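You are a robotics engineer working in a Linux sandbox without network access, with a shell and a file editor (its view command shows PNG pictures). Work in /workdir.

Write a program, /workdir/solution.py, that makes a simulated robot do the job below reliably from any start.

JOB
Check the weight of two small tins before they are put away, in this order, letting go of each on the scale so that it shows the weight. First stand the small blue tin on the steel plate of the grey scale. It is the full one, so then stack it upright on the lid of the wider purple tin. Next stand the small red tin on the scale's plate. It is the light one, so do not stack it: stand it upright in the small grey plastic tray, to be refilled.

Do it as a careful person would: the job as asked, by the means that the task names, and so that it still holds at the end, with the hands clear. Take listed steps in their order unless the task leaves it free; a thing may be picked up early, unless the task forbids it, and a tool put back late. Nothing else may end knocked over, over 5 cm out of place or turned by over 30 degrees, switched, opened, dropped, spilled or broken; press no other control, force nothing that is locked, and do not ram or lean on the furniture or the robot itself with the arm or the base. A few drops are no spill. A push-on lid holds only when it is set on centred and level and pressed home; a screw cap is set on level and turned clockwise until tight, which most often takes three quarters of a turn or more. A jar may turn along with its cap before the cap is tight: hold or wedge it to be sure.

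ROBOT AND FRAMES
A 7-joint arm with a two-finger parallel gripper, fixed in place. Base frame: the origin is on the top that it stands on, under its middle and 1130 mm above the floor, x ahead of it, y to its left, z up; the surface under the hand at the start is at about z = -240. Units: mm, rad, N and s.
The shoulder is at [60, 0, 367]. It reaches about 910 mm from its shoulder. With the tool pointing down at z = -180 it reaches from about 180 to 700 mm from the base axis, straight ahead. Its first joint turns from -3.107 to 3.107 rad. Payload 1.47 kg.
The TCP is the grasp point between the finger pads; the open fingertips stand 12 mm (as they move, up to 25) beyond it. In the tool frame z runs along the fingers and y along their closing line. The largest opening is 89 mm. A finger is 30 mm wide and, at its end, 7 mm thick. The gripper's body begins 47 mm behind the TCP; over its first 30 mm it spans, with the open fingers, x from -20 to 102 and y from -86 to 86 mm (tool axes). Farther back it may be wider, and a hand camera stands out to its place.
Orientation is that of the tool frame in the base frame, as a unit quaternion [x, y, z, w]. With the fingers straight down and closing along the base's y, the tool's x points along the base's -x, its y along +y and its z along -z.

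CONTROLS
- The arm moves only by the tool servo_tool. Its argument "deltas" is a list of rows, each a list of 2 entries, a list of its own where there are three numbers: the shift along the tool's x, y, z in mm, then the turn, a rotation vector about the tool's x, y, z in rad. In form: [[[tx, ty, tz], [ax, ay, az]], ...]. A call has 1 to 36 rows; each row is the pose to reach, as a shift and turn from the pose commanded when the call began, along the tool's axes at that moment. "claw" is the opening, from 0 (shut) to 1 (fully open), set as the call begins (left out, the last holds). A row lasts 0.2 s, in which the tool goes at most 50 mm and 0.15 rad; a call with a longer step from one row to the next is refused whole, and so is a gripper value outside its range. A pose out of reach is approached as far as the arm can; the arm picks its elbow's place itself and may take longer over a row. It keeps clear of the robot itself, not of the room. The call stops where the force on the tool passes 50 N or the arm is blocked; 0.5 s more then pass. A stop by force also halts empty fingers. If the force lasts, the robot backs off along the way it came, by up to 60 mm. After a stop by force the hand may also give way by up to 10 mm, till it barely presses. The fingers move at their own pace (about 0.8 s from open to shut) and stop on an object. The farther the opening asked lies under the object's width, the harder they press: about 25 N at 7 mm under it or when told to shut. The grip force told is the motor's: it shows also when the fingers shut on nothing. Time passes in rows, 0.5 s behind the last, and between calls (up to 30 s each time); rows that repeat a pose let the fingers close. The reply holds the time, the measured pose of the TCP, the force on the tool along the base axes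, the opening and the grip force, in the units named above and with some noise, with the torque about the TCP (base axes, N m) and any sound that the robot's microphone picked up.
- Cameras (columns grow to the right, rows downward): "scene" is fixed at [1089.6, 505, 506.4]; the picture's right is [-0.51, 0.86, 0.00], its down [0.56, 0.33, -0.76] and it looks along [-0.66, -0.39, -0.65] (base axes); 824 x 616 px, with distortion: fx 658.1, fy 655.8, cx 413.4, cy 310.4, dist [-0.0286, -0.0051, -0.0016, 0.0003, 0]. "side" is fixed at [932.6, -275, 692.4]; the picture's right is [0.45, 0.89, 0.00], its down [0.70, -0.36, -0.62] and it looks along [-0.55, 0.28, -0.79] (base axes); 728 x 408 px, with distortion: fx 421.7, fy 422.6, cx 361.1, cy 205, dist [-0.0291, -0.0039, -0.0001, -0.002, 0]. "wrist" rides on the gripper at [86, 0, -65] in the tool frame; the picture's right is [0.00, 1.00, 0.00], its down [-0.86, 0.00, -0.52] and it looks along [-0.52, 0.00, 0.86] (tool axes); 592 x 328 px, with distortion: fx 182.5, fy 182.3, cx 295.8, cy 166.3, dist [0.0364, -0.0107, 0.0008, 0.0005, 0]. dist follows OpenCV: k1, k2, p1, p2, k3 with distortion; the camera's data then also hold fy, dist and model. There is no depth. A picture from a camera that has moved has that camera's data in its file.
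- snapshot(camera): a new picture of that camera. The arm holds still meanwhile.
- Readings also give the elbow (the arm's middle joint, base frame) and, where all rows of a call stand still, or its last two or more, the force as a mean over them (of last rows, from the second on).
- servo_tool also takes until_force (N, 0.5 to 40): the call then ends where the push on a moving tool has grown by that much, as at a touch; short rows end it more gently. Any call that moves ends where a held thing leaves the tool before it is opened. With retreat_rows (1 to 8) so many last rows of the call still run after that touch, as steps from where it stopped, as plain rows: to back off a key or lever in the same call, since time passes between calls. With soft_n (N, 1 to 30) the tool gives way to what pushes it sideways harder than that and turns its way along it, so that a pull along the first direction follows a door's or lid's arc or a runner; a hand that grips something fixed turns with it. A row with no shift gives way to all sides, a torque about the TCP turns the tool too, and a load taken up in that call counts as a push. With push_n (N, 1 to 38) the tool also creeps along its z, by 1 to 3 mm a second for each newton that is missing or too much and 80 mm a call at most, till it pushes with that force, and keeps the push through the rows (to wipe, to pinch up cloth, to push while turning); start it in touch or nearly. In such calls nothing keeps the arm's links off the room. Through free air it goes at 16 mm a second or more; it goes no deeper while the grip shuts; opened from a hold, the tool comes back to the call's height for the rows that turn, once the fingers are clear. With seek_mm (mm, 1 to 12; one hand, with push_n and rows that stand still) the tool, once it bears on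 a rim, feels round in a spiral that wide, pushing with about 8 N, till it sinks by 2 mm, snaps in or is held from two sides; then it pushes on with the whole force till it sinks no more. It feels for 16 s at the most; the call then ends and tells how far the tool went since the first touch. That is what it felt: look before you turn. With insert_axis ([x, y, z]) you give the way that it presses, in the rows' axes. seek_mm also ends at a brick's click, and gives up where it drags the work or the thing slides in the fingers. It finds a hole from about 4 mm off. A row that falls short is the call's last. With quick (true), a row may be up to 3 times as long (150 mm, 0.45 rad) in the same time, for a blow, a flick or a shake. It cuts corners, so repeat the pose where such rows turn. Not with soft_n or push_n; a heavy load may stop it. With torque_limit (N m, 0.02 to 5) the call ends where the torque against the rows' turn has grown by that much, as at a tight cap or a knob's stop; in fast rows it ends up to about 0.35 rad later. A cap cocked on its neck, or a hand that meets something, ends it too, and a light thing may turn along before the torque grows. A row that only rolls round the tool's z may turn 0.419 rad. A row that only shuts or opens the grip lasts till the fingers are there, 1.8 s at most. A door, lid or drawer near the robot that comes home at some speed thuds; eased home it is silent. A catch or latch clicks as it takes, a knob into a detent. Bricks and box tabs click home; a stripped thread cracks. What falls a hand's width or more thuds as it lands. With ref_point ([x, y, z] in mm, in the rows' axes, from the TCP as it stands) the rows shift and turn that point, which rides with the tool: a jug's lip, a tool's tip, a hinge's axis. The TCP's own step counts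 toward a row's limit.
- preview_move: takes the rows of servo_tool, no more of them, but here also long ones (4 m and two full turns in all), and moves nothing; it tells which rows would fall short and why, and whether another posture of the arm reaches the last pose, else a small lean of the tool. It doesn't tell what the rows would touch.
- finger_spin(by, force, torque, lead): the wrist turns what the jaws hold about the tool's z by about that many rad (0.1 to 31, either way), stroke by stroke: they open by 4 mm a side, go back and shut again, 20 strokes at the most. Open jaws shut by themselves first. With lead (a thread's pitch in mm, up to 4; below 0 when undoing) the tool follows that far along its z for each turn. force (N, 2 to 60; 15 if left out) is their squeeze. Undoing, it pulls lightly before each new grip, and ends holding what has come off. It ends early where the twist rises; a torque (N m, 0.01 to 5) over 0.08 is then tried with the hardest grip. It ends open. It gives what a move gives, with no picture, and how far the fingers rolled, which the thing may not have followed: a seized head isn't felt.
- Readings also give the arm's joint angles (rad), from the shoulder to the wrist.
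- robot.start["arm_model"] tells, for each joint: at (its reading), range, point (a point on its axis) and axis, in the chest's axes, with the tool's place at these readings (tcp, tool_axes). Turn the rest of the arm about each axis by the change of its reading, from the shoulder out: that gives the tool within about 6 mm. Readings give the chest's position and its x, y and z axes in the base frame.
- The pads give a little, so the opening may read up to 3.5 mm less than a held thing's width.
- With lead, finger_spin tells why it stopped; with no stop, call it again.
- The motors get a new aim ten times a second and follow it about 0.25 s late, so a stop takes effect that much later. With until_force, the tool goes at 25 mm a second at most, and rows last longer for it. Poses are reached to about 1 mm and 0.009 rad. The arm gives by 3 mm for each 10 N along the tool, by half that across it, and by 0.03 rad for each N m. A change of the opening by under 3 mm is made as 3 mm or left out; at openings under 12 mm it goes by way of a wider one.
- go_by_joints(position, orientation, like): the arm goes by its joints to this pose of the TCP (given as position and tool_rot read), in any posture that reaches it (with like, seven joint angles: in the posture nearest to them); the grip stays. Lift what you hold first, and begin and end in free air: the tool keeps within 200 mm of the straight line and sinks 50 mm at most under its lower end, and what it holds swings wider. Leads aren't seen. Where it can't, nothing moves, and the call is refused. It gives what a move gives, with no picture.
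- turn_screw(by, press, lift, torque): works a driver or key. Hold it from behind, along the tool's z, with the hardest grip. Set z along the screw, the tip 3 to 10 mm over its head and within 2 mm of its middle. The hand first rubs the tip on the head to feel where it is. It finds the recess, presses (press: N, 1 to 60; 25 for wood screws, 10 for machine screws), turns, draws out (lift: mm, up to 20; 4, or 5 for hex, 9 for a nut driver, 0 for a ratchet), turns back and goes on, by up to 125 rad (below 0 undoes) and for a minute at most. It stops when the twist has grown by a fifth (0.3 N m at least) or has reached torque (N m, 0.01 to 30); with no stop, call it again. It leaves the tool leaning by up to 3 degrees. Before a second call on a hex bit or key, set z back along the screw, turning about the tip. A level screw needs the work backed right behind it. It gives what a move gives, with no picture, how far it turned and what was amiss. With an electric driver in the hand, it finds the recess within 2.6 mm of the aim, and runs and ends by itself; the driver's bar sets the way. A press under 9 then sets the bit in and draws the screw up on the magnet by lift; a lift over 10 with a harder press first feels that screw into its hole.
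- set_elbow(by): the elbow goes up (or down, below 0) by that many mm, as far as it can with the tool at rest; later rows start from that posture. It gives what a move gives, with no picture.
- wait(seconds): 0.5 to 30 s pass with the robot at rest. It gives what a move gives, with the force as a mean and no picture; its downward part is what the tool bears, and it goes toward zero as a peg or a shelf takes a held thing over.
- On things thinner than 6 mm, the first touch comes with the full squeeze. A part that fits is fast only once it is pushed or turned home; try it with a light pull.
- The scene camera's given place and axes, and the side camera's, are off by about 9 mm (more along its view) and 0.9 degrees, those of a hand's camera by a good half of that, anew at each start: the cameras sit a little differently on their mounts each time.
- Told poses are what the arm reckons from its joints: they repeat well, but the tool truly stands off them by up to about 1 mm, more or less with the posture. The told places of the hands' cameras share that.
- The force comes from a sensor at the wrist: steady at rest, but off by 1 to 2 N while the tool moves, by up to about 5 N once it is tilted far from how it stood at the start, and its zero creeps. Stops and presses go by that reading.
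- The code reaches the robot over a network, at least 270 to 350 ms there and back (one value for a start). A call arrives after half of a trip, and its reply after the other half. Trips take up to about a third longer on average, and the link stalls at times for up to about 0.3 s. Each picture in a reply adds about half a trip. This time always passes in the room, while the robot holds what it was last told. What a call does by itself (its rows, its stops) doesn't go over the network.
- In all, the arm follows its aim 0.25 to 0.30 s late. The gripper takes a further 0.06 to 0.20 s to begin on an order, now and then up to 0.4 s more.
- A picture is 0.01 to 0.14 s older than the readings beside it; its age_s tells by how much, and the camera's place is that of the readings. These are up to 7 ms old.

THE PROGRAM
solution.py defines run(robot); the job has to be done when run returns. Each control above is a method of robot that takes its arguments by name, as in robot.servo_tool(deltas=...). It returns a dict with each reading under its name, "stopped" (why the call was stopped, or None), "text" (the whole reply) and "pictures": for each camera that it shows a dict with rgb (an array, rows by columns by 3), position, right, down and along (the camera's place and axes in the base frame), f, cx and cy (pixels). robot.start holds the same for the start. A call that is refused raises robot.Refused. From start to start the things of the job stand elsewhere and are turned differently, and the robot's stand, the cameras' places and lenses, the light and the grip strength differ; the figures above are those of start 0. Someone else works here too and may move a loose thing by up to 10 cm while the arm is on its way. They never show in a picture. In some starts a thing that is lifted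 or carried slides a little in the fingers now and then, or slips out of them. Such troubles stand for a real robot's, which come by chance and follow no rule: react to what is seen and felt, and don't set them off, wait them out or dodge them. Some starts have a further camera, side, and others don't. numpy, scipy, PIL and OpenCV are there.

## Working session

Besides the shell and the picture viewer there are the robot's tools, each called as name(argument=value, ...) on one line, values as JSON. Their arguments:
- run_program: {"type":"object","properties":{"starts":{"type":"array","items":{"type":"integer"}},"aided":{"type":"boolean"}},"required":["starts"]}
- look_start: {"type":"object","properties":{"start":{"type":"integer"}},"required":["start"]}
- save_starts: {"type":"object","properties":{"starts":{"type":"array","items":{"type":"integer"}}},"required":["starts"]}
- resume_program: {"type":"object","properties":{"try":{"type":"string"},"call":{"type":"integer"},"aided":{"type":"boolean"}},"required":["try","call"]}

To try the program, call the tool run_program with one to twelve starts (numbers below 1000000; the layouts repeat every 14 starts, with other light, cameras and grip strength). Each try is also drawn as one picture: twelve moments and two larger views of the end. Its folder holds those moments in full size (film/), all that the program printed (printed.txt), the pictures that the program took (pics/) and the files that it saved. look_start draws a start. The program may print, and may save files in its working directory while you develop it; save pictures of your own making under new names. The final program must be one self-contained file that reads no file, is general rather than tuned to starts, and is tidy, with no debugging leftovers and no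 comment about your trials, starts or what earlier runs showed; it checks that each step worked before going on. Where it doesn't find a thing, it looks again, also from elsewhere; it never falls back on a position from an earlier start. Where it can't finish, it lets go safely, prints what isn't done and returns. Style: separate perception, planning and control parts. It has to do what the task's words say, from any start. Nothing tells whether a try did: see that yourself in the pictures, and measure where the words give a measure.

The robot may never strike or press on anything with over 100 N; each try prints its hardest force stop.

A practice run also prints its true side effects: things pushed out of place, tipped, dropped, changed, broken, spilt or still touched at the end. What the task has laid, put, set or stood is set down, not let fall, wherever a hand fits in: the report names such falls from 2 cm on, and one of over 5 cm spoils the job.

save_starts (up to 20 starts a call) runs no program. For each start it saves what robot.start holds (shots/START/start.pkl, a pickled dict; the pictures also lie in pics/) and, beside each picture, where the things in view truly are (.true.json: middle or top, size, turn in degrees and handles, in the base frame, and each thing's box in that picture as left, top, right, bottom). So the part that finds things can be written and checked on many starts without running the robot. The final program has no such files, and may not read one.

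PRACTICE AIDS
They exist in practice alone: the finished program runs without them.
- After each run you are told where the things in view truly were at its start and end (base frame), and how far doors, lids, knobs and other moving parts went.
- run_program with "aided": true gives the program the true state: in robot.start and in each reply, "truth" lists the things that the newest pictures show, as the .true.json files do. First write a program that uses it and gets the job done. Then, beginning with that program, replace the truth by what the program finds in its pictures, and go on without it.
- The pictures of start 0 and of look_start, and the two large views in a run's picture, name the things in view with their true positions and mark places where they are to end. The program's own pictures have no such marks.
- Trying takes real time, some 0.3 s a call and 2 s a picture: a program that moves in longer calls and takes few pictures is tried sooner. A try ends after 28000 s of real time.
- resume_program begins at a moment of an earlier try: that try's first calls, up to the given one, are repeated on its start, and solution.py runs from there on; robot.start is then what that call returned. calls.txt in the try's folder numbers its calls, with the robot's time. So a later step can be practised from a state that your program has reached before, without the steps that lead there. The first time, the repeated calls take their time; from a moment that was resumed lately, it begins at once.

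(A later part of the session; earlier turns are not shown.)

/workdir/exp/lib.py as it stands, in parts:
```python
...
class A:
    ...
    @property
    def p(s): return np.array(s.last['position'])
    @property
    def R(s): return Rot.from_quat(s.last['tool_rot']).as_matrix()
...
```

View /workdir/pics/a.png

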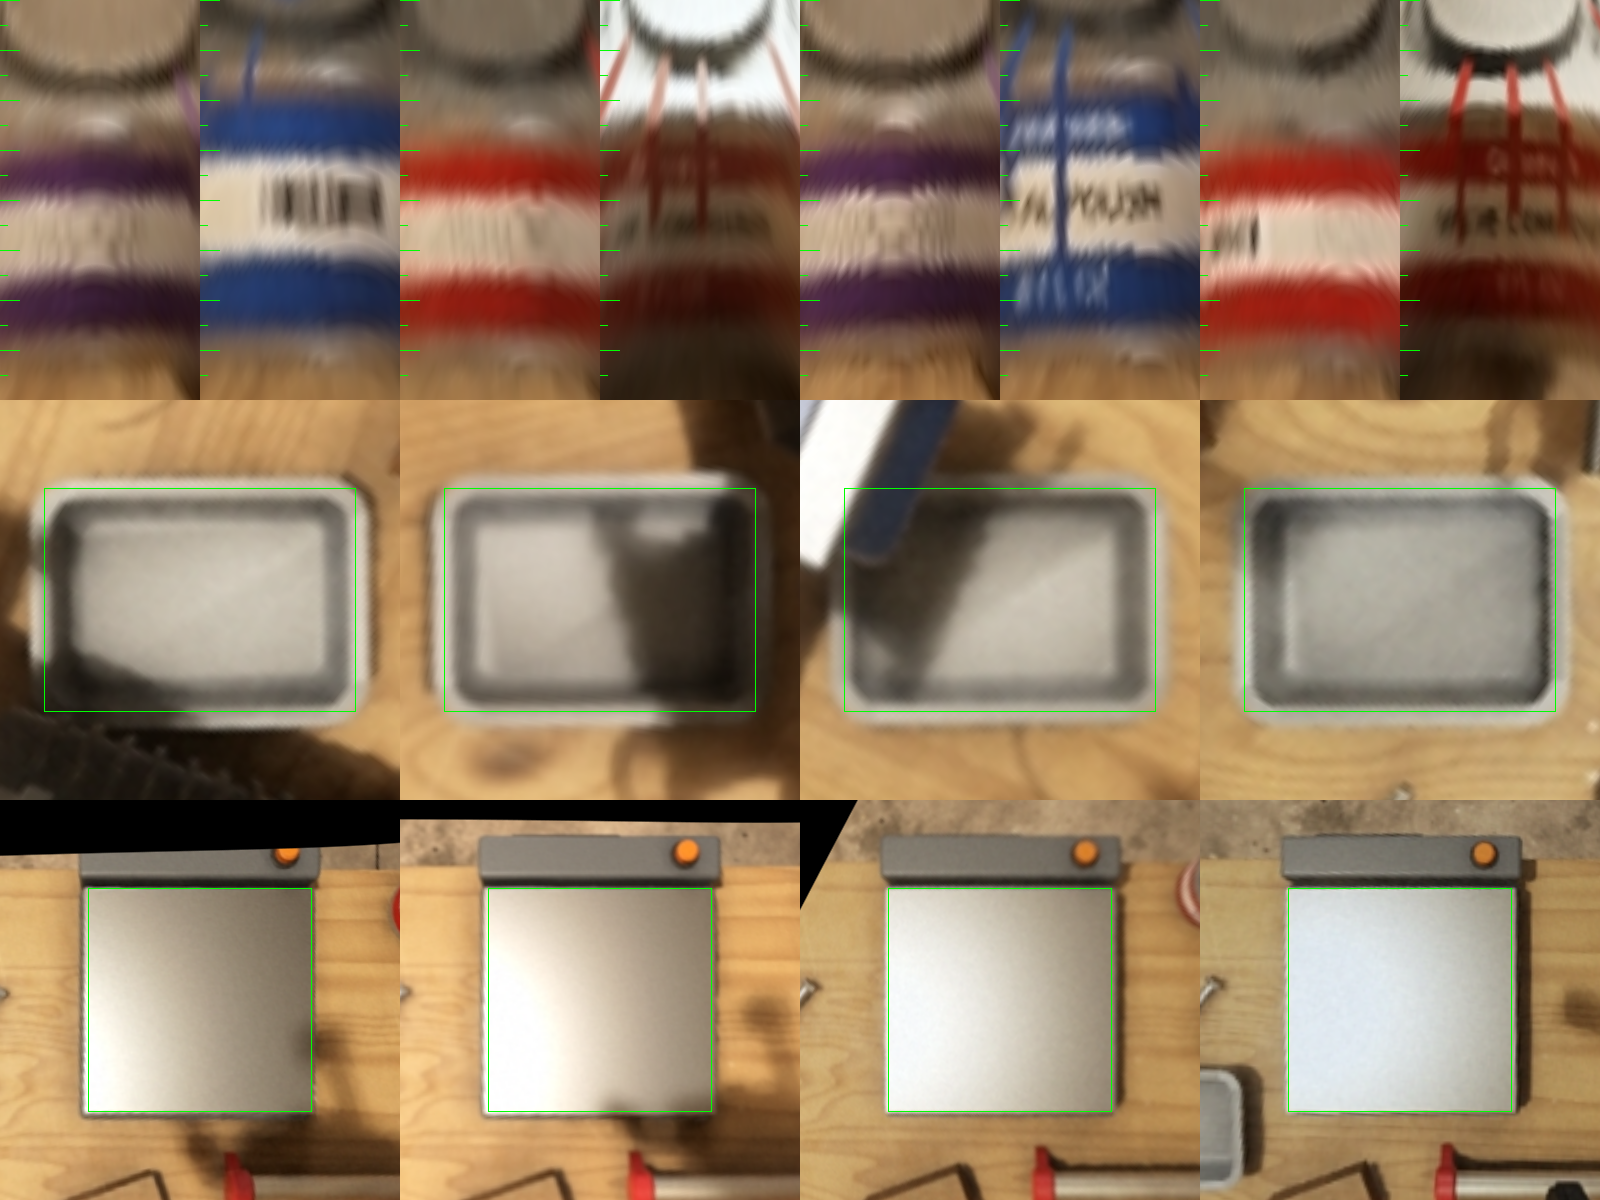

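```bash
cd /workdir; mkdir -p src; cat > src/a_head.py <<'E'
"""Weigh two tins, stack the blue one on the purple tin and stand the red one in the tray.

Perception  trues the cameras on the grain of the bench, finds the things by their known
            shapes and colours, and maps the obstacles by stereo from the hand camera.
Planning    chooses grips and paths that the arm reaches and that keep clear of that map.
Control     moves, grips and sets down by touch, and checks each step by looking.

Lengths are in mm and angles in rad, in the base frame unless a name says otherwise.
"""
import itertools
from dataclasses import dataclass, replace

import cv2
import numpy as np
from scipy import ndimage
from scipy.optimize import least_squares
from scipy.spatial.transform import Rotation

UP = np.array([0.0, 0.0, 1.0])
NOMINAL_BENCH = -240.0
FULL_OPENING = 89.0


class Trouble(Exception):
    """A step did not work out; the text says what was seen or felt."""


# ======================================================================================
# Geometry
# ======================================================================================

def unit(vector):
    return vector / np.maximum(np.linalg.norm(vector, axis=-1, keepdims=True), 1e-9)


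def ramp(value, low, high):
    return np.clip((value - low) / (high - low), 0, 1)


def wrap(angle):
    return (angle + np.pi) % (2 * np.pi) - np.pi


def level(angle):
    """Horizontal unit vectors with these headings."""
    return np.stack([np.cos(angle), np.sin(angle), np.zeros(np.shape(angle))], -1)


def turned(vectors):
    """Rotation matrices of rotation vectors."""
    return Rotation.from_rotvec(vectors).as_matrix()


def spun(angles):
    """Rotation matrices about the vertical."""
    return turned(np.multiply.outer(angles, UP))


def flat_distance(a, b):
    return np.linalg.norm((np.asarray(a) - b)[..., :2], axis=-1)


def box_corners(low, high):
    return np.array(list(itertools.product(*zip(low, high))), float)


def plane_grid(low, high, step, z):
    x, y = np.meshgrid(np.arange(low[0], high[0], step), np.arange(low[1], high[1], step))
    return np.stack([x, y, np.full_like(x, z)], -1).astype(np.float32)


def ring(count):
    return level(np.arange(count) * 2 * np.pi / count)


def rectangle(length, width, z, per_side, corner=0.0):
    """Points on the straight parts of a level rectangle's outline, and their outward directions."""
    half = np.array([length, width, 0]) / 2
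    points, outward = [], []
    for out in ring(4):
        along = np.cross(UP, out)
        run = np.linspace(-1, 1, per_side)[:, None] * (np.abs(along) @ half - corner)
        points.append(out * half + run * along + z * UP)
        outward.append(np.tile(out, (per_side, 1)))
    return np.concatenate(points), np.concatenate(outward)


E
cat > src/b_view.py <<'E'
# ======================================================================================
# Perception: pictures
# ======================================================================================

PAINT_HUES = {"red": -0.08, "purple": 0.75, "blue": 2.15, "orange": -1.1}


class View:
    """One picture with its camera. `mount` is that camera's shared, correctable mounting error."""

    def __init__(self, camera, picture, mount):
        self.camera = camera
        self.mount = mount
        self.rgb = np.asarray(picture["rgb"], np.uint8)
        self.matrix = np.array([[picture["f"], 0, picture["cx"]],
                                [0, picture.get("fy", picture["f"]), picture["cy"]], [0, 0, 1]], float)
        self.dist = np.array(picture.get("dist", np.zeros(5)), float)
        self.told_origin = np.array(picture["position"], float)
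        self.told_axes = Rotation.from_matrix([picture[k] for k in ("right", "down", "along")]).as_matrix()
        self.valid = np.ones(self.rgb.shape[:2], np.uint8)
        self._cues = {}

    def placed(self, mount=None):
        """The camera's place, and its axes as rows."""
        mount = self.mount if mount is None else mount
        return self.told_origin + mount[:3] @ self.told_axes, turned(mount[3:]) @ self.told_axes

    def project(self, points):
        origin, axes = (a.astype(np.float32) for a in self.placed())
        local = (np.asarray(points, np.float32) - origin) @ axes.T
        depth = np.maximum(local[..., 2], 1e-3)
        x, y = np.clip(local[..., 0] / depth, -2.2, 2.2), np.clip(local[..., 1] / depth, -2.2, 2.2)
        k1, k2, p1, p2, k3 = self.dist.tolist()
        (fx, _, cx), (_, fy, cy), _ = self.matrix.tolist()
        r2 = np.minimum(x * x + y * y, 4.0)
        gain = 1 + r2 * (k1 + r2 * (k2 + r2 * k3)) + 2 * (p1 * y + p2 * x)
        return np.stack([(x * gain + p2 * r2) * fx + cx, (y * gain + p1 * r2) * fy + cy], -1)

    def local_rays(self, pixels):
        flat = cv2.undistortPoints(np.asarray(pixels, float).reshape(-1, 1, 2), self.matrix, self.dist)
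        return np.c_[flat[:, 0], np.ones(len(flat))]

    def sample(self, image, points):
        """Values of an image at a 2-D array of points, and which of those points are in view."""
        pixels = self.project(points)
        return (cv2.remap(image, pixels, None, cv2.INTER_LINEAR),
                cv2.remap(self.valid, pixels, None, cv2.INTER_NEAREST))

    def hide(self, points, grow):
        """Leave out the part of the picture that a convex body covers."""
        hull = cv2.convexHull(self.project(points)).astype(np.int32)
        cv2.fillConvexPoly(self.valid, hull, 0)
        cv2.polylines(self.valid, [hull], True, 0, 2 * grow)

    def cue(self, name):
        """An image of log colours ("log"), or of how well each pixel fits a paint, "grey" or "other"."""
        if name not in self._cues:
            self._cues[name] = self._make_cue(name).astype(np.float32)
        return self._cues[name]

    def _make_cue(self, name):
        if name == "log":
            return np.log(cv2.GaussianBlur(self.rgb.astype(np.float32), (0, 0), 0.6) + 10)
        if name == "other":
            return 1 - self.cue("grey")
        log = self.cue("log")
        chroma = (log[..., 0] - log[..., 1]) + 1j * (log[..., 2] - log[..., 1])
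        if name == "grey":
            return ramp(np.abs(chroma - (0.06 - 0.09j)), 0.36, 0.18)
        towards = (chroma - (0.04 - 0.06j)) * np.exp(-1j * PAINT_HUES[name])
        strength = towards.real - 1.8 * np.abs(towards.imag)
        return ramp(strength, 0.5, 0.9) if name == "orange" else ramp(strength, 0.0, 0.22)


# ======================================================================================
# Perception: truing the cameras
# ======================================================================================

def grain(view, grid):
    """The fine pattern of the picture laid on the bench, and where it is seen."""
    grey, seen = view.sample(view.cue("log")[..., 1].copy(), grid)
    detail = cv2.GaussianBlur(grey, (0, 0), 0.7) - cv2.GaussianBlur(grey, (0, 0), 4)
    detail /= np.sqrt(cv2.GaussianBlur(detail ** 2, (0, 0), 4)) + 0.01
    return detail, cv2.erode(seen, np.ones((25, 25), np.uint8))


def match_patches(first, second, search, half=11):
    """Rows (x, y, x', y') of patches that two bench patterns have in common."""
    (a, seen_a), (b, seen_b) = first, second
    both = seen_a & seen_b
    edge = half + search
    both[:edge] = both[-edge - 1:] = both[:, :edge] = both[:, -edge - 1:] = 0
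    corners = cv2.goodFeaturesToTrack(a, 110, 0.02, 14, mask=both, blockSize=15) if both.any() else None
    found = []
    for x, y in ([] if corners is None else corners[:, 0].astype(int)):
        score = cv2.matchTemplate(b[y - edge:y + edge + 1, x - edge:x + edge + 1],
                                  a[y - half:y + half + 1, x - half:x + half + 1], cv2.TM_CCOEFF_NORMED)
        _, best, _, (i, j) = cv2.minMaxLoc(score)
        if best > 0.7 and 0 < i < 2 * search and 0 < j < 2 * search:
            near = score[j - 1:j + 2, i - 1:i + 2]
            slope = np.array([near[1, 2] - near[1, 0], near[2, 1] - near[0, 1]]) / 2
            twist = (near[2, 2] + near[0, 0] - near[0, 2] - near[2, 0]) / 4
            bend = np.array([[near[1, 2] + near[1, 0] - 2 * best, twist],
                             [twist, near[2, 1] + near[0, 1] - 2 * best]])
            if np.linalg.eigvalsh(bend)[1] < -0.03:
                dx, dy = np.array([i, j]) - search - np.linalg.solve(bend, slope)
                found.append((x, y, x + dx, y + dy))
    return np.array(found).reshape(-1, 4)


def true_cameras(views, bench, low, high, step=2.0):
    """Correct the cameras' mounts so that all views agree on the bench; return its height."""
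    mounts = {view.camera: view.mount for view in views}
    slot = {camera: slice(6 * k, 6 * k + 6) for k, camera in enumerate(mounts)}
    spread = np.r_[np.tile([6, 6, 8, 0.01, 0.01, 0.01], len(mounts)), 10]
    told = np.r_[np.zeros(6 * len(mounts)), bench]
    hand = [k for k, view in enumerate(views) if view.camera == "wrist"]
    pairs = [(a, b) for a, b in itertools.combinations(hand, 2) if b - a in (1, 2, 4)]
    pairs += [(a, b) for a in hand[1::2] for b in range(len(views)) if b not in hand]

    def gaps(state, matches):
        hits = []
        for view, rays in zip(views, matches[0]):
            origin, axes = view.placed(state[slot[view.camera]])
            rays = rays @ axes
            hits.append(origin[:2] + rays[:, :2] * (state[-1] - origin[2]) / rays[:, 2:])
        hits = np.concatenate(hits)[matches[1]]
        return hits[0::2] - hits[1::2]

    for search, tolerances in ((18, (8, 5, 3, 2, 1.5)), (4, (1.5, 1, 0.7, 0.7))):
        grid = plane_grid(low, high, step, bench)
        patterns = [grain(view, grid) for view in views]
        found = [match_patches(patterns[a], patterns[b], search) for a, b in pairs]
        owner = np.concatenate([np.tile(pair, len(f)) for pair, f in zip(pairs, found)])
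        if len(owner) < 200:
            raise Trouble("too little of the bench was seen to true the cameras")
        points = np.c_[low[:2] + np.concatenate(found).reshape(-1, 2) * step, np.full(len(owner), bench)]
        rays = [view.local_rays(view.project(points[owner == k])) if k in owner else np.zeros((0, 3))
                for k, view in enumerate(views)]
        matches = rays, np.argsort(np.argsort(owner, kind="stable"))
        state = np.r_[np.concatenate(list(mounts.values())), bench]
        for tolerance in tolerances:
            weight = 0.5 / (1 + (np.linalg.norm(gaps(state, matches), axis=1, keepdims=True) / tolerance) ** 2)
            state = least_squares(lambda s: np.r_[(gaps(s, matches) * weight).ravel(), (s - told) / spread],
                                  state, x_scale=spread, max_nfev=3).x
        for camera, mount in mounts.items():
            mount[:] = state[slot[camera]]
        bench = state[-1]
    return bench


# ======================================================================================
# Perception: obstacles by stereo
# ======================================================================================

class DepthMap:
    """The points that one downward view shows, found by sweeping a level plane through its neighbours."""

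    WINDOW = (7, 7)
    PLANES = 96

    def __init__(self, view):
        grey = cv2.GaussianBlur(np.sqrt(view.rgb.mean(2, dtype=np.float32) + 4), (0, 0), 0.6)
        self.grey = cv2.undistort(grey, view.matrix, view.dist)
        valid = cv2.undistort(view.valid * 255, view.matrix, view.dist) // 255
        self.valid = cv2.erode(valid, np.ones(self.WINDOW, np.uint8), borderValue=0)
        self.origin, axes = view.placed()
        self.lens = view.matrix @ axes
        self.points = None

    def sweep(self, others, least_drop=150.0):
        nearness = np.linspace(1 / 2000, 1 / least_drop, self.PLANES)
        scores = np.empty((self.PLANES,) + self.grey.shape, np.float32)
        mean = cv2.blur(self.grey, self.WINDOW)
        spread = cv2.blur(self.grey ** 2, self.WINDOW) - mean ** 2 + 0.004
        for k, near in enumerate(nearness):
            scores[k] = self._agreement(others, near, mean, spread)
        best = scores.argmax(0)

        def plane(shift):
            return np.clip(best + shift, 0, self.PLANES - 1)[None]

        below, peak, above = (np.take_along_axis(scores, plane(shift), 0)[0] for shift in (-1, 0, 1))
        for shift in range(-4, 5):
            np.put_along_axis(scores, plane(shift), 0, 0)
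        fine = best + (above - below) / (2 * (2 * peak - above - below) + 1e-6)
        near = np.interp(fine, np.arange(self.PLANES), nearness)
        rows, columns = np.indices(self.grey.shape)
        rays = np.stack([columns, rows, np.ones_like(rows)], -1) @ np.linalg.inv(self.lens).T
        sure = ((peak > 0.62) & (peak > scores.max(0) + 0.08) & (best < self.PLANES - 1)
                & (self.valid > 0) & (rays[..., 2] < -0.3))
        self.points = np.full(rays.shape, np.nan, np.float32)
        self.points[sure] = self.origin - rays[sure] / (near * rays[..., 2])[sure, None]

    def _agreement(self, others, near, mean, spread):
        """Mean correlation with the other views, were everything 1 / near below the camera."""
        size, unlens = self.grey.shape[::-1], np.linalg.inv(self.lens)
        total, count = np.zeros_like(mean), np.zeros_like(self.valid)
        for other in others:
            warp = other.lens @ (np.eye(3) - np.outer(self.origin - other.origin, near * UP)) @ unlens
            image = cv2.warpPerspective(other.grey, warp, size, flags=cv2.INTER_LINEAR | cv2.WARP_INVERSE_MAP)
            seen = cv2.warpPerspective(other.valid, warp, size, flags=cv2.INTER_NEAREST | cv2.WARP_INVERSE_MAP)
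            its_mean = cv2.blur(image, self.WINDOW)
            its_spread = cv2.blur(image * image, self.WINDOW) - its_mean * its_mean + 0.004
            common = cv2.blur(self.grey * image, self.WINDOW) - mean * its_mean
            cv2.accumulate(common / np.sqrt(spread * its_spread), total, seen)
            count += seen
        return cv2.GaussianBlur((total + 0.2) / (count.astype(np.float32) + 0.6), (5, 5), 1.2)

    def height_behind(self, points):
        """Height of what this view shows in the direction of each point."""
        local = (points - self.origin) @ self.lens.T
        u, v = np.rint(local[:, :2] / np.maximum(local[:, 2:], 1)).astype(int).T
        inside = (u >= 0) & (v >= 0) & (u < self.grey.shape[1]) & (v < self.grey.shape[0]) & (local[:, 2] > 1)
        return np.where(inside, self.points[v * inside, u * inside, 2], np.nan)


def obstacle_points(views, bench, low, high):
    """Points above the bench on which several views agree, without stray specks."""
    maps = [DepthMap(view) for view in views]
    for this in maps:
        this.sweep(sorted(maps, key=lambda other: np.linalg.norm(other.origin - this.origin))[1:5])
    kept = []
    for this in maps:
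        points = this.points[this.points[..., 2] > bench + 12]
        points = points[((points[:, :2] > low[:2]) & (points[:, :2] < high[:2])).all(1)]
        gaps = np.array([points[:, 2] - other.height_behind(points) for other in maps if other is not this])
        agree, seen_through = (np.abs(gaps) < 8).sum(0), (gaps > 20).sum(0)
        kept.append(points[(agree >= 2) & (agree > seen_through)])
    points = np.concatenate(kept)
    if not len(points):
        return points
    cells = ((points - points.min(0)) // 6).astype(int)
    counts = np.zeros(cells.max(0) + 1, np.int32)
    np.add.at(counts, tuple(cells.T), 1)
    clumps = ndimage.label(counts >= 2, np.ones((3, 3, 3)))[0]
    sizes = np.bincount(clumps.ravel())
    sizes[0] = 0
    return points[sizes[clumps[tuple(cells.T)]] >= 10]


E
cat > src/c_things.py <<'E'
# ======================================================================================
# Perception: the things of the job
# ======================================================================================

@dataclass
class Patch:
    """Points on a shape that should show one cue: a colour, a "step" in colour or a dark "line"."""
    cue: str
    weight: float
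    points: np.ndarray
    normals: np.ndarray
    across: np.ndarray = None


class Tin:
    """A painted tin with a white label and a ringed steel lid. Its frame is at its middle, z to the lid."""

    headings = (0.0,)

    def __init__(self, colour, radius, height):
        self.name, self.colour, self.radius, self.height = f"{colour} tin", colour, radius, height
        self.lift = height / 2
        few, many, top = ring(16), ring(40), UP * height / 2

        def side(out, shares):
            return np.concatenate([out * (radius - 1) + UP * (s - 0.5) * height for s in shares]), \
                np.tile(out, (len(shares), 1))

        def lid(out, radii, sunk=0.0):
            return np.concatenate([out * r + top - UP * sunk for r in radii]), np.tile(UP, (len(out) * len(radii), 1))

        def joined(*parts):
            return [np.concatenate(arrays) for arrays in zip(*parts)]

        borders = side(ring(24), (0.08, 0.3, 0.645, 0.835))
        self.patches = [
            Patch(colour, 1.0, *joined(side(few, (0.19, 0.74)), lid(ring(4), (0.06 * radius,), 2))),
            Patch("grey", 1.0, *joined(side(few, (0.36, 0.58)), lid(few, (0.58 * radius, 0.9 * radius)))),
            Patch("step", 1.0, *joined((*borders, np.tile(UP, (96, 1))), (*lid(many, (radius,), 0.7), many))),
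            Patch("line", 0.5, *lid(many, (radius - 5, radius - 11.7), 1.0), np.tile(many, (2, 1)))]
        self.outline = np.concatenate([many * radius + top, many * radius - top])

    def covers(self, local, grow):
        """Which points, in the shape's frame, lie over it."""
        return flat_distance(local, 0) < self.radius + grow

    def heights(self, local):
        """Height of the shape above its frame's origin, at points that lie over it."""
        return np.full(local.shape[:-1], self.height / 2)


class Tray:
    """A grey open tray. Its frame is in the middle of its rim, x along its length."""

    name, colour = "tray", "grey"
    headings = np.radians(np.arange(0, 180, 12))
    lift, depth = 30.0, 26.0
    outer, inner, floor = (152.0, 112.0), (134.0, 94.0), (120.0, 80.0)

    def __init__(self):
        def upward(cue, weight, *parts):
            points, across = (np.concatenate(arrays) for arrays in zip(*parts))
            return Patch(cue, weight, points, np.tile(UP, (len(points), 1)), across)

        self.patches = [
            upward("grey", 1.0, rectangle(142, 102, 0, 5, 14), rectangle(110, 70, 0, 3, 14), rectangle(50, 30, 0, 2, 8)),
            upward("other", 0.7, rectangle(174, 134, 0, 6, 20)),
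            upward("step", 1.0, rectangle(*self.outer, 0, 12, 20)),
            upward("step", 1.0, rectangle(*self.inner, 0, 12, 14))]

    def covers(self, local, grow):
        return (np.abs(local[..., :2]) < np.array(self.outer) / 2 + grow).all(-1)

    def heights(self, local):
        return np.where((np.abs(local[..., :2]) < np.array(self.floor) / 2 + 2).all(-1), -self.depth, 0.0)


class Scale:
    """A grey scale. Its frame is in the middle of its plate, with the console and button towards -y."""

    name, colour = "scale", "grey"
    headings = np.radians(np.arange(0, 360, 10))
    lift, plate = 46.0, 205.0
    button = np.array([75.0, -130.0, 14.0])

    def __init__(self):
        def upward(cue, weight, points, across=None):
            return Patch(cue, weight, points, np.tile(UP, (len(points), 1)), across)

        console = np.array([[x, -128, 2] for x in (-95, -55, -15, 25, 100)])
        around = rectangle(264, 264, 0, 6, 30)[0]
        self.patches = [
            upward("grey", 1.0, np.concatenate([rectangle(186, 186, 0, 5, 10)[0], rectangle(90, 90, 0, 2, 20)[0], console])),
            upward("other", 0.7, around[around[:, 1] > -120]),
            upward("orange", 0.25, self.button + ring(4) * 4),
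            upward("step", 1.5, *rectangle(self.plate, self.plate, 0, 16, 6))]

    def covers(self, local, grow):
        return (np.abs(local[..., :2] - [0, -20]) < np.array([110, 130]) + grow).all(-1)

    def heights(self, local):
        return np.where(flat_distance(local, self.button) < 20, self.button[2] + 4, 2.0 * (local[..., 1] < -105))


BLUE, RED, PURPLE = Tin("blue", 36.0, 60.0), Tin("red", 36.0, 50.0), Tin("purple", 49.5, 50.0)
TRAY, SCALE = Tray(), Scale()
SHAPES = (SCALE, TRAY, PURPLE, BLUE, RED)


@dataclass
class Thing:
    """A shape at a place, with its axes as columns and how well the pictures bear it out."""
    shape: object
    centre: np.ndarray
    axes: np.ndarray
    score: float = 0.0

    def local(self, points):
        return (points - self.centre) @ self.axes

    def world(self, points):
        return self.centre + points @ self.axes.T

    @property
    def tilt(self):
        return np.arccos(np.clip(self.axes[2, 2], -1, 1))


def view_scores(shape, centres, axes, view, colours_only=False):
    """How well one view shows the shape at each of these poses, from 0 to 1."""
    origin = view.placed()[0]
    eye = np.einsum("pij,pi->pj", axes, origin - centres)
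    gap = np.maximum(1.3, 1.2 * np.linalg.norm(eye, axis=1) / view.matrix[0, 0])[:, None, None]
    turn = axes.transpose(0, 2, 1)
    log_sum = weights = in_view = facing_sum = 0.0
    for patch in shape.patches:
        is_edge = patch.cue in ("step", "line")
        if is_edge and colours_only:
            continue
        points = centres[:, None] + patch.points @ turn
        facing = (eye @ patch.normals.T - (patch.points * patch.normals).sum(1)) / np.linalg.norm(eye, axis=1)[:, None]
        facing = ramp(facing, 0.15, 0.5)
        if is_edge:
            log, across = view.cue("log"), gap * (patch.across @ turn)
            (before, seen), (after, also_seen) = view.sample(log, points - across), view.sample(log, points + across)
            seen = seen & also_seen
            if patch.cue == "step":
                change = np.abs(after - before).max(-1)
            else:
                change = 2 * np.maximum((before + after)[..., 1] / 2 - view.sample(log, points)[0][..., 1], 0)
            value = change / (change + 0.2)
        else:
            value, seen = view.sample(view.cue(patch.cue), points)
        share = facing * seen
        log_sum += patch.weight * np.log(0.03 + ((share * value).sum(1) + 0.2) / (share.sum(1) + 0.8))
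        weights += patch.weight
        in_view += share.sum(1)
        facing_sum += facing.sum(1)
    return np.exp(log_sum / weights) * ramp(in_view / (facing_sum + 1), 0.1, 0.4)


def scores(shape, centres, axes, views, colours_only=False):
    """The views' joint score; a view in which the thing is hidden takes little away."""
    each = np.array([view_scores(shape, centres, axes, view, colours_only) for view in views])
    best = np.sort(each, 0)[::-1]
    weights = 0.5 ** np.arange(len(views))
    return weights @ best / weights.sum()


def refine(thing, views, spread, rounds=9, count=70):
    """Climb to the best pose nearby. `spread` is the first reach of the shifts and turns tried."""
    random = np.random.default_rng(0)
    centre, axes, spread = thing.centre, thing.axes, np.asarray(spread, float)
    for k in range(rounds):
        steps = random.normal(size=(count, 6)) * spread * 0.04 ** (k / (rounds - 1))
        steps[0] = 0
        centres, turns = centre + steps[:, :3], turned(steps[:, 3:]) @ axes
        values = scores(thing.shape, centres, turns, views)
        centre, axes = centres[values.argmax()], turns[values.argmax()]
    return Thing(thing.shape, centre, axes, float(values.max()))


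def search(shape, views, centres, turns, spread, keep=5):
    """The best pose of a shape, starting from every pairing of these places and turns."""
    if shape.colour in PAINT_HUES:
        nearby = [view.sample(cv2.dilate(view.cue(shape.colour), np.ones((25, 25))), centres[None]) for view in views]
    else:
        nearby = [view.sample(view.cue("grey"), centres[None]) for view in views]
    shown = np.array([value[0] * seen[0] for value, seen in nearby])
    centres = centres[(shown.max(0) > 0.5) | (len(centres) < 200)]
    if not len(centres):
        return None
    values = np.array([scores(shape, centres, np.broadcast_to(turn, (len(centres), 3, 3)), views, True) for turn in turns])
    found = []
    for _ in range(keep):
        which, where = np.unravel_index(values.argmax(), values.shape)
        found.append(refine(Thing(shape, centres[where], turns[which]), views, spread, rounds=6, count=50))
        alike = np.einsum("tij,ij->t", turns, turns[which]) > 2.0
        values[np.ix_(alike, np.linalg.norm(centres - centres[where], axis=1) < 22)] = -1
    return refine(max(found, key=lambda thing: thing.score), views, np.asarray(spread) / 2)


def find_standing(shape, views, low, high, support):
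    """The best pose of a shape that stands upright at a support's height, within a region."""
    is_tin = isinstance(shape, Tin)
    step = 6.0 if is_tin else 12.0
    centres = plane_grid(low, high, step, support + shape.lift).reshape(-1, 3).astype(float)
    return search(shape, views, centres, spun(np.array(shape.headings)), [step / 2, step / 2, 0, 0, 0, 0 if is_tin else 0.07])


E
cat > dev/common.py <<'E'
import sys,pickle,time,json,glob,os,types
import numpy as np,cv2
np.set_printoptions(precision=2,suppress=True,linewidth=160)
S=types.ModuleType('S');sys.modules['S']=S
exec(compile(''.join(open(f).read() for f in sorted(glob.glob('/workdir/src/[a-z]_*.py'))),'solution','exec'),S.__dict__)
from scipy.spatial.transform import Rotation
NAMES={'scale':'scale pan','tray':'screw tray','purple tin':'tin of car wax','blue tin':'tin of metal polish','red tin':'tin of valve compound'}
def mkview(c,p,rd,mounts):
    v=S.View(c,p,mounts[c]);v.tcp=np.array(rd['position']);v.R=Rotation.from_quat(rd['tool_rot']).as_matrix()
    if c=='wrist':
        for sg in (-1,1):
            v.hide(v.tcp+np.r_[S.box_corners((-18,sg*42,-50),(18,sg*56,15)),S.box_corners((-18,sg*42,-60),(18,sg*88,-35))]@v.R.T,6)
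        v.hide(v.tcp+S.box_corners((-20,-60,-60),(22,60,-45))@v.R.T,6)
    return v
def truth(s):
    th={}
    for f in glob.glob(f'shots/{s}/pics/*.true.json'):
        for t in json.load(open(f))['things']: th[t['name']]=t
    return th
def load(s,run=None):
    L=pickle.load(open(f'runs/{run}_start{s}/log.pkl','rb')) if run else []
    st=pickle.load(open(f'shots/{s}/start.pkl','rb'))
    mounts={n:np.zeros(6) for n in ('wrist','scene','side')};V={}
    for tag,d in [('start',st)]+L:
        for c,p in d['pictures'].items(): V[tag if tag!='start' else 'start_'+c]=mkview(c,p,d.get('reading',d),mounts)
    return V,mounts,truth(s)
def err(th,T):
    if th is None: return '   none   '
    t=T[NAMES[th.shape.name]];c=np.array(t.get('centre',t.get('top')))
    return '%.2f/%5.1f'%(th.score,np.linalg.norm((th.centre-c)[:2]))
E
cat > dev/u1.py <<'E'
from common import *
for s in map(int,sys.argv[1:]):
    V,m,T=load(s);t=time.time();o=[]
    for k,v in V.items():
        o.append(k[6:9]+' '+' '.join(err(S.find_standing(sh,[v],(150,-600),(950,750),-240),T) for sh in S.SHAPES))
    print('%3d'%s,' | '.join(o),'%.0f'%(time.time()-t))
E
python3 dev/u1.py $(seq 0 19)
```

```text
  0 sce 0.86/ 14.2 0.71/ 21.5 0.66/ 15.7 0.62/ 13.7 0.67/ 13.4 | wri 0.75/  7.7 0.75/ 25.1 0.53/  7.8 0.61/  6.9 0.57/  6.7 | sid 0.83/  9.8 0.71/ 10.5 0.62/  8.8 0.68/ 10.7 0.69/ 11.4 5
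  1 sce 0.80/ 13.5 0.79/  5.0 0.60/ 10.8 0.60/ 14.6 0.71/ 13.5 | wri 0.75/ 10.1 0.67/418.3 0.58/  8.6 0.63/ 11.3 0.69/  9.8 | sid 0.80/ 13.0 0.77/ 21.5 0.61/  9.9 0.74/  7.6 0.73/  8.9 4
  2 sce 0.75/ 16.1 0.76/ 20.1 0.74/ 19.1 0.76/ 15.9 0.72/ 17.3 | wri 0.70/511.0 0.80/ 19.0 0.68/ 11.8 0.55/  7.2 0.68/  5.3 | sid 0.82/  7.8 0.75/  8.2 0.57/  8.8 0.67/  7.1 0.65/  4.8 4
  3 sce 0.73/ 18.6 0.77/ 29.7 0.71/ 22.5 0.73/ 14.3 0.78/ 14.9 | wri 0.75/  9.7 0.78/ 10.3 0.48/ 12.2 0.51/  6.2 0.50/  3.7 | sid 0.84/  9.7 0.74/  5.5 0.62/  6.2 0.63/  7.6 0.65/  8.3 4
  4 sce 0.86/  5.0 0.77/  8.0 0.71/  8.3 0.71/  7.6 0.69/  4.0 | wri 0.79/  6.9 0.61/321.5    none    0.69/  6.1 0.35/317.4 | sid 0.72/  5.7 0.78/  6.5 0.65/  4.6 0.71/  6.4 0.72/  5.8 5
  5 sce 0.86/  0.5 0.82/ 11.5 0.55/  8.8 0.49/562.8 0.56/  9.7 | wri 0.84/  1.6 0.84/ 11.1 0.24/715.8 0.68/  3.6 0.33/330.2 | sid 0.75/  4.0 0.81/  2.5 0.51/  5.1 0.50/933.4 0.54/  4.7 7
  6 sce 0.71/ 13.3 0.74/ 17.9 0.57/ 12.7 0.53/ 12.4 0.50/362.0 | wri 0.84/  1.7 0.80/  8.3 0.24/865.9 0.46/1030.7 0.70/  4.2 | sid 0.69/  0.5 0.82/  2.5 0.45/644.1 0.42/866.4 0.64/ 14.1 7
  7 sce 0.85/ 13.1 0.71/ 25.5 0.73/ 12.0 0.68/  9.5 0.72/ 10.6 | wri 0.75/ 26.1 0.83/  6.9 0.78/  5.3 0.45/ 42.4 0.67/  8.4 | sid 0.71/ 20.9 0.74/ 28.8 0.52/ 27.0 0.57/ 18.9 0.73/ 19.5 6
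  8 sce 0.74/ 10.4 0.81/  8.1 0.72/  8.4 0.44/1132.0 0.80/  8.1 | wri 0.82/ 17.4 0.79/  4.6 0.30/444.9 0.76/ 19.8 0.51/1027.5 | sid 0.77/  1.4 0.70/  4.9 0.57/  6.2 0.62/ 12.8 0.57/ 10.7 6
  9 sce 0.84/ 17.8 0.77/ 26.6 0.73/ 15.3 0.77/ 14.1 0.78/ 13.4 | wri 0.76/  1.4 0.80/  2.6 0.70/  3.2 0.69/  2.5 0.66/  5.6 | sid 0.81/  9.1 0.72/  8.1 0.69/ 10.1 0.70/ 10.7 0.69/ 10.3 4
 10 sce 0.86/ 31.9 0.75/ 15.1 0.54/ 25.8 0.62/ 44.0 0.63/ 41.3 | wri 0.82/ 11.9 0.86/ 10.2 0.71/ 10.3 0.38/ 25.9 0.41/384.6 | sid 0.74/  6.8 0.78/  6.7 0.56/  9.3 0.78/  7.1 0.72/  6.1 5
 11 sce 0.82/  8.0 0.74/  9.1 0.69/ 12.0 0.75/ 18.2 0.72/ 12.7 | wri 0.73/ 21.4 0.83/ 14.2 0.46/  9.3 0.56/  9.5 0.47/ 11.7 | sid 0.72/  7.2 0.80/  5.2 0.58/  4.0 0.63/  5.5 0.74/  5.9 4
 12 sce 0.78/  9.0 0.75/  8.6 0.73/  6.5 0.73/  6.0 0.71/  6.9 | wri 0.79/ 10.2 0.82/  2.0 0.33/285.6 0.52/  6.9 0.37/941.5 | sid 0.68/  5.7 0.79/  6.8 0.52/  8.2 0.46/902.6 0.62/  2.5 5
 13 sce 0.73/  4.1 0.77/ 16.5 0.77/  5.8 0.74/  5.9 0.79/  7.3 | wri 0.76/ 11.8 0.80/ 13.3 0.47/  7.5 0.58/  5.8 0.52/  8.0 | sid 0.73/ 24.8 0.78/ 32.0 0.58/ 33.1 0.56/843.5 0.73/ 20.9 5
 14 sce 0.81/ 43.7 0.75/ 23.6 0.54/ 29.1 0.40/1067.3 0.60/ 41.8 | wri 0.79/  3.9 0.78/  9.8 0.63/  1.9 0.71/  3.2 0.66/  1.6 | sid 0.80/  5.4 0.76/ 11.4 0.68/  9.5 0.72/  4.9 0.70/  5.3 6
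 15 sce 0.81/ 18.1 0.74/ 19.4 0.71/ 24.6 0.76/ 25.6 0.72/ 24.7 | wri 0.77/ 11.3 0.80/  7.1 0.50/  7.6 0.53/  8.5 0.51/  5.9 | sid 0.73/  3.9 0.75/ 10.8 0.57/ 10.5 0.69/  5.5 0.73/  5.9 6
 16 sce 0.87/ 13.5 0.75/ 14.5 0.60/ 11.4 0.73/ 13.0 0.69/ 13.0 | wri 0.84/  2.0 0.83/  5.5 0.28/251.9 0.70/  0.3 0.46/944.3 | sid 0.77/ 10.0 0.77/ 15.1 0.41/ 17.5 0.51/ 14.9 0.59/ 13.4 6
 17 sce 0.86/ 18.6 0.75/ 23.9 0.68/ 21.2 0.68/ 17.4 0.71/ 16.1 | wri 0.84/ 11.5 0.84/  1.1 0.35/ 36.6 0.48/690.2 0.39/269.4 | sid 0.80/ 14.0 0.68/ 10.2 0.60/ 10.6 0.61/  7.8 0.61/  8.5 6
 18 sce 0.56/537.5 0.82/ 19.5 0.66/ 17.3 0.65/ 14.4 0.77/ 15.0 | wri 0.78/  6.7 0.84/ 12.6 0.50/ 16.2 0.61/  5.6 0.49/  5.8 | sid 0.81/  6.6 0.81/  6.2 0.48/  8.4 0.57/  7.5 0.67/  6.6 6
 19 sce 0.85/  7.3 0.80/  9.6 0.61/  9.8 0.65/  8.3 0.63/  9.3 | wri 0.65/612.0 0.86/ 34.6 0.53/ 10.3 0.52/ 10.4 0.60/  9.3 | sid 0.80/  3.9 0.81/  1.5 0.65/  5.5 0.61/  6.0 0.71/  6.6 5
```

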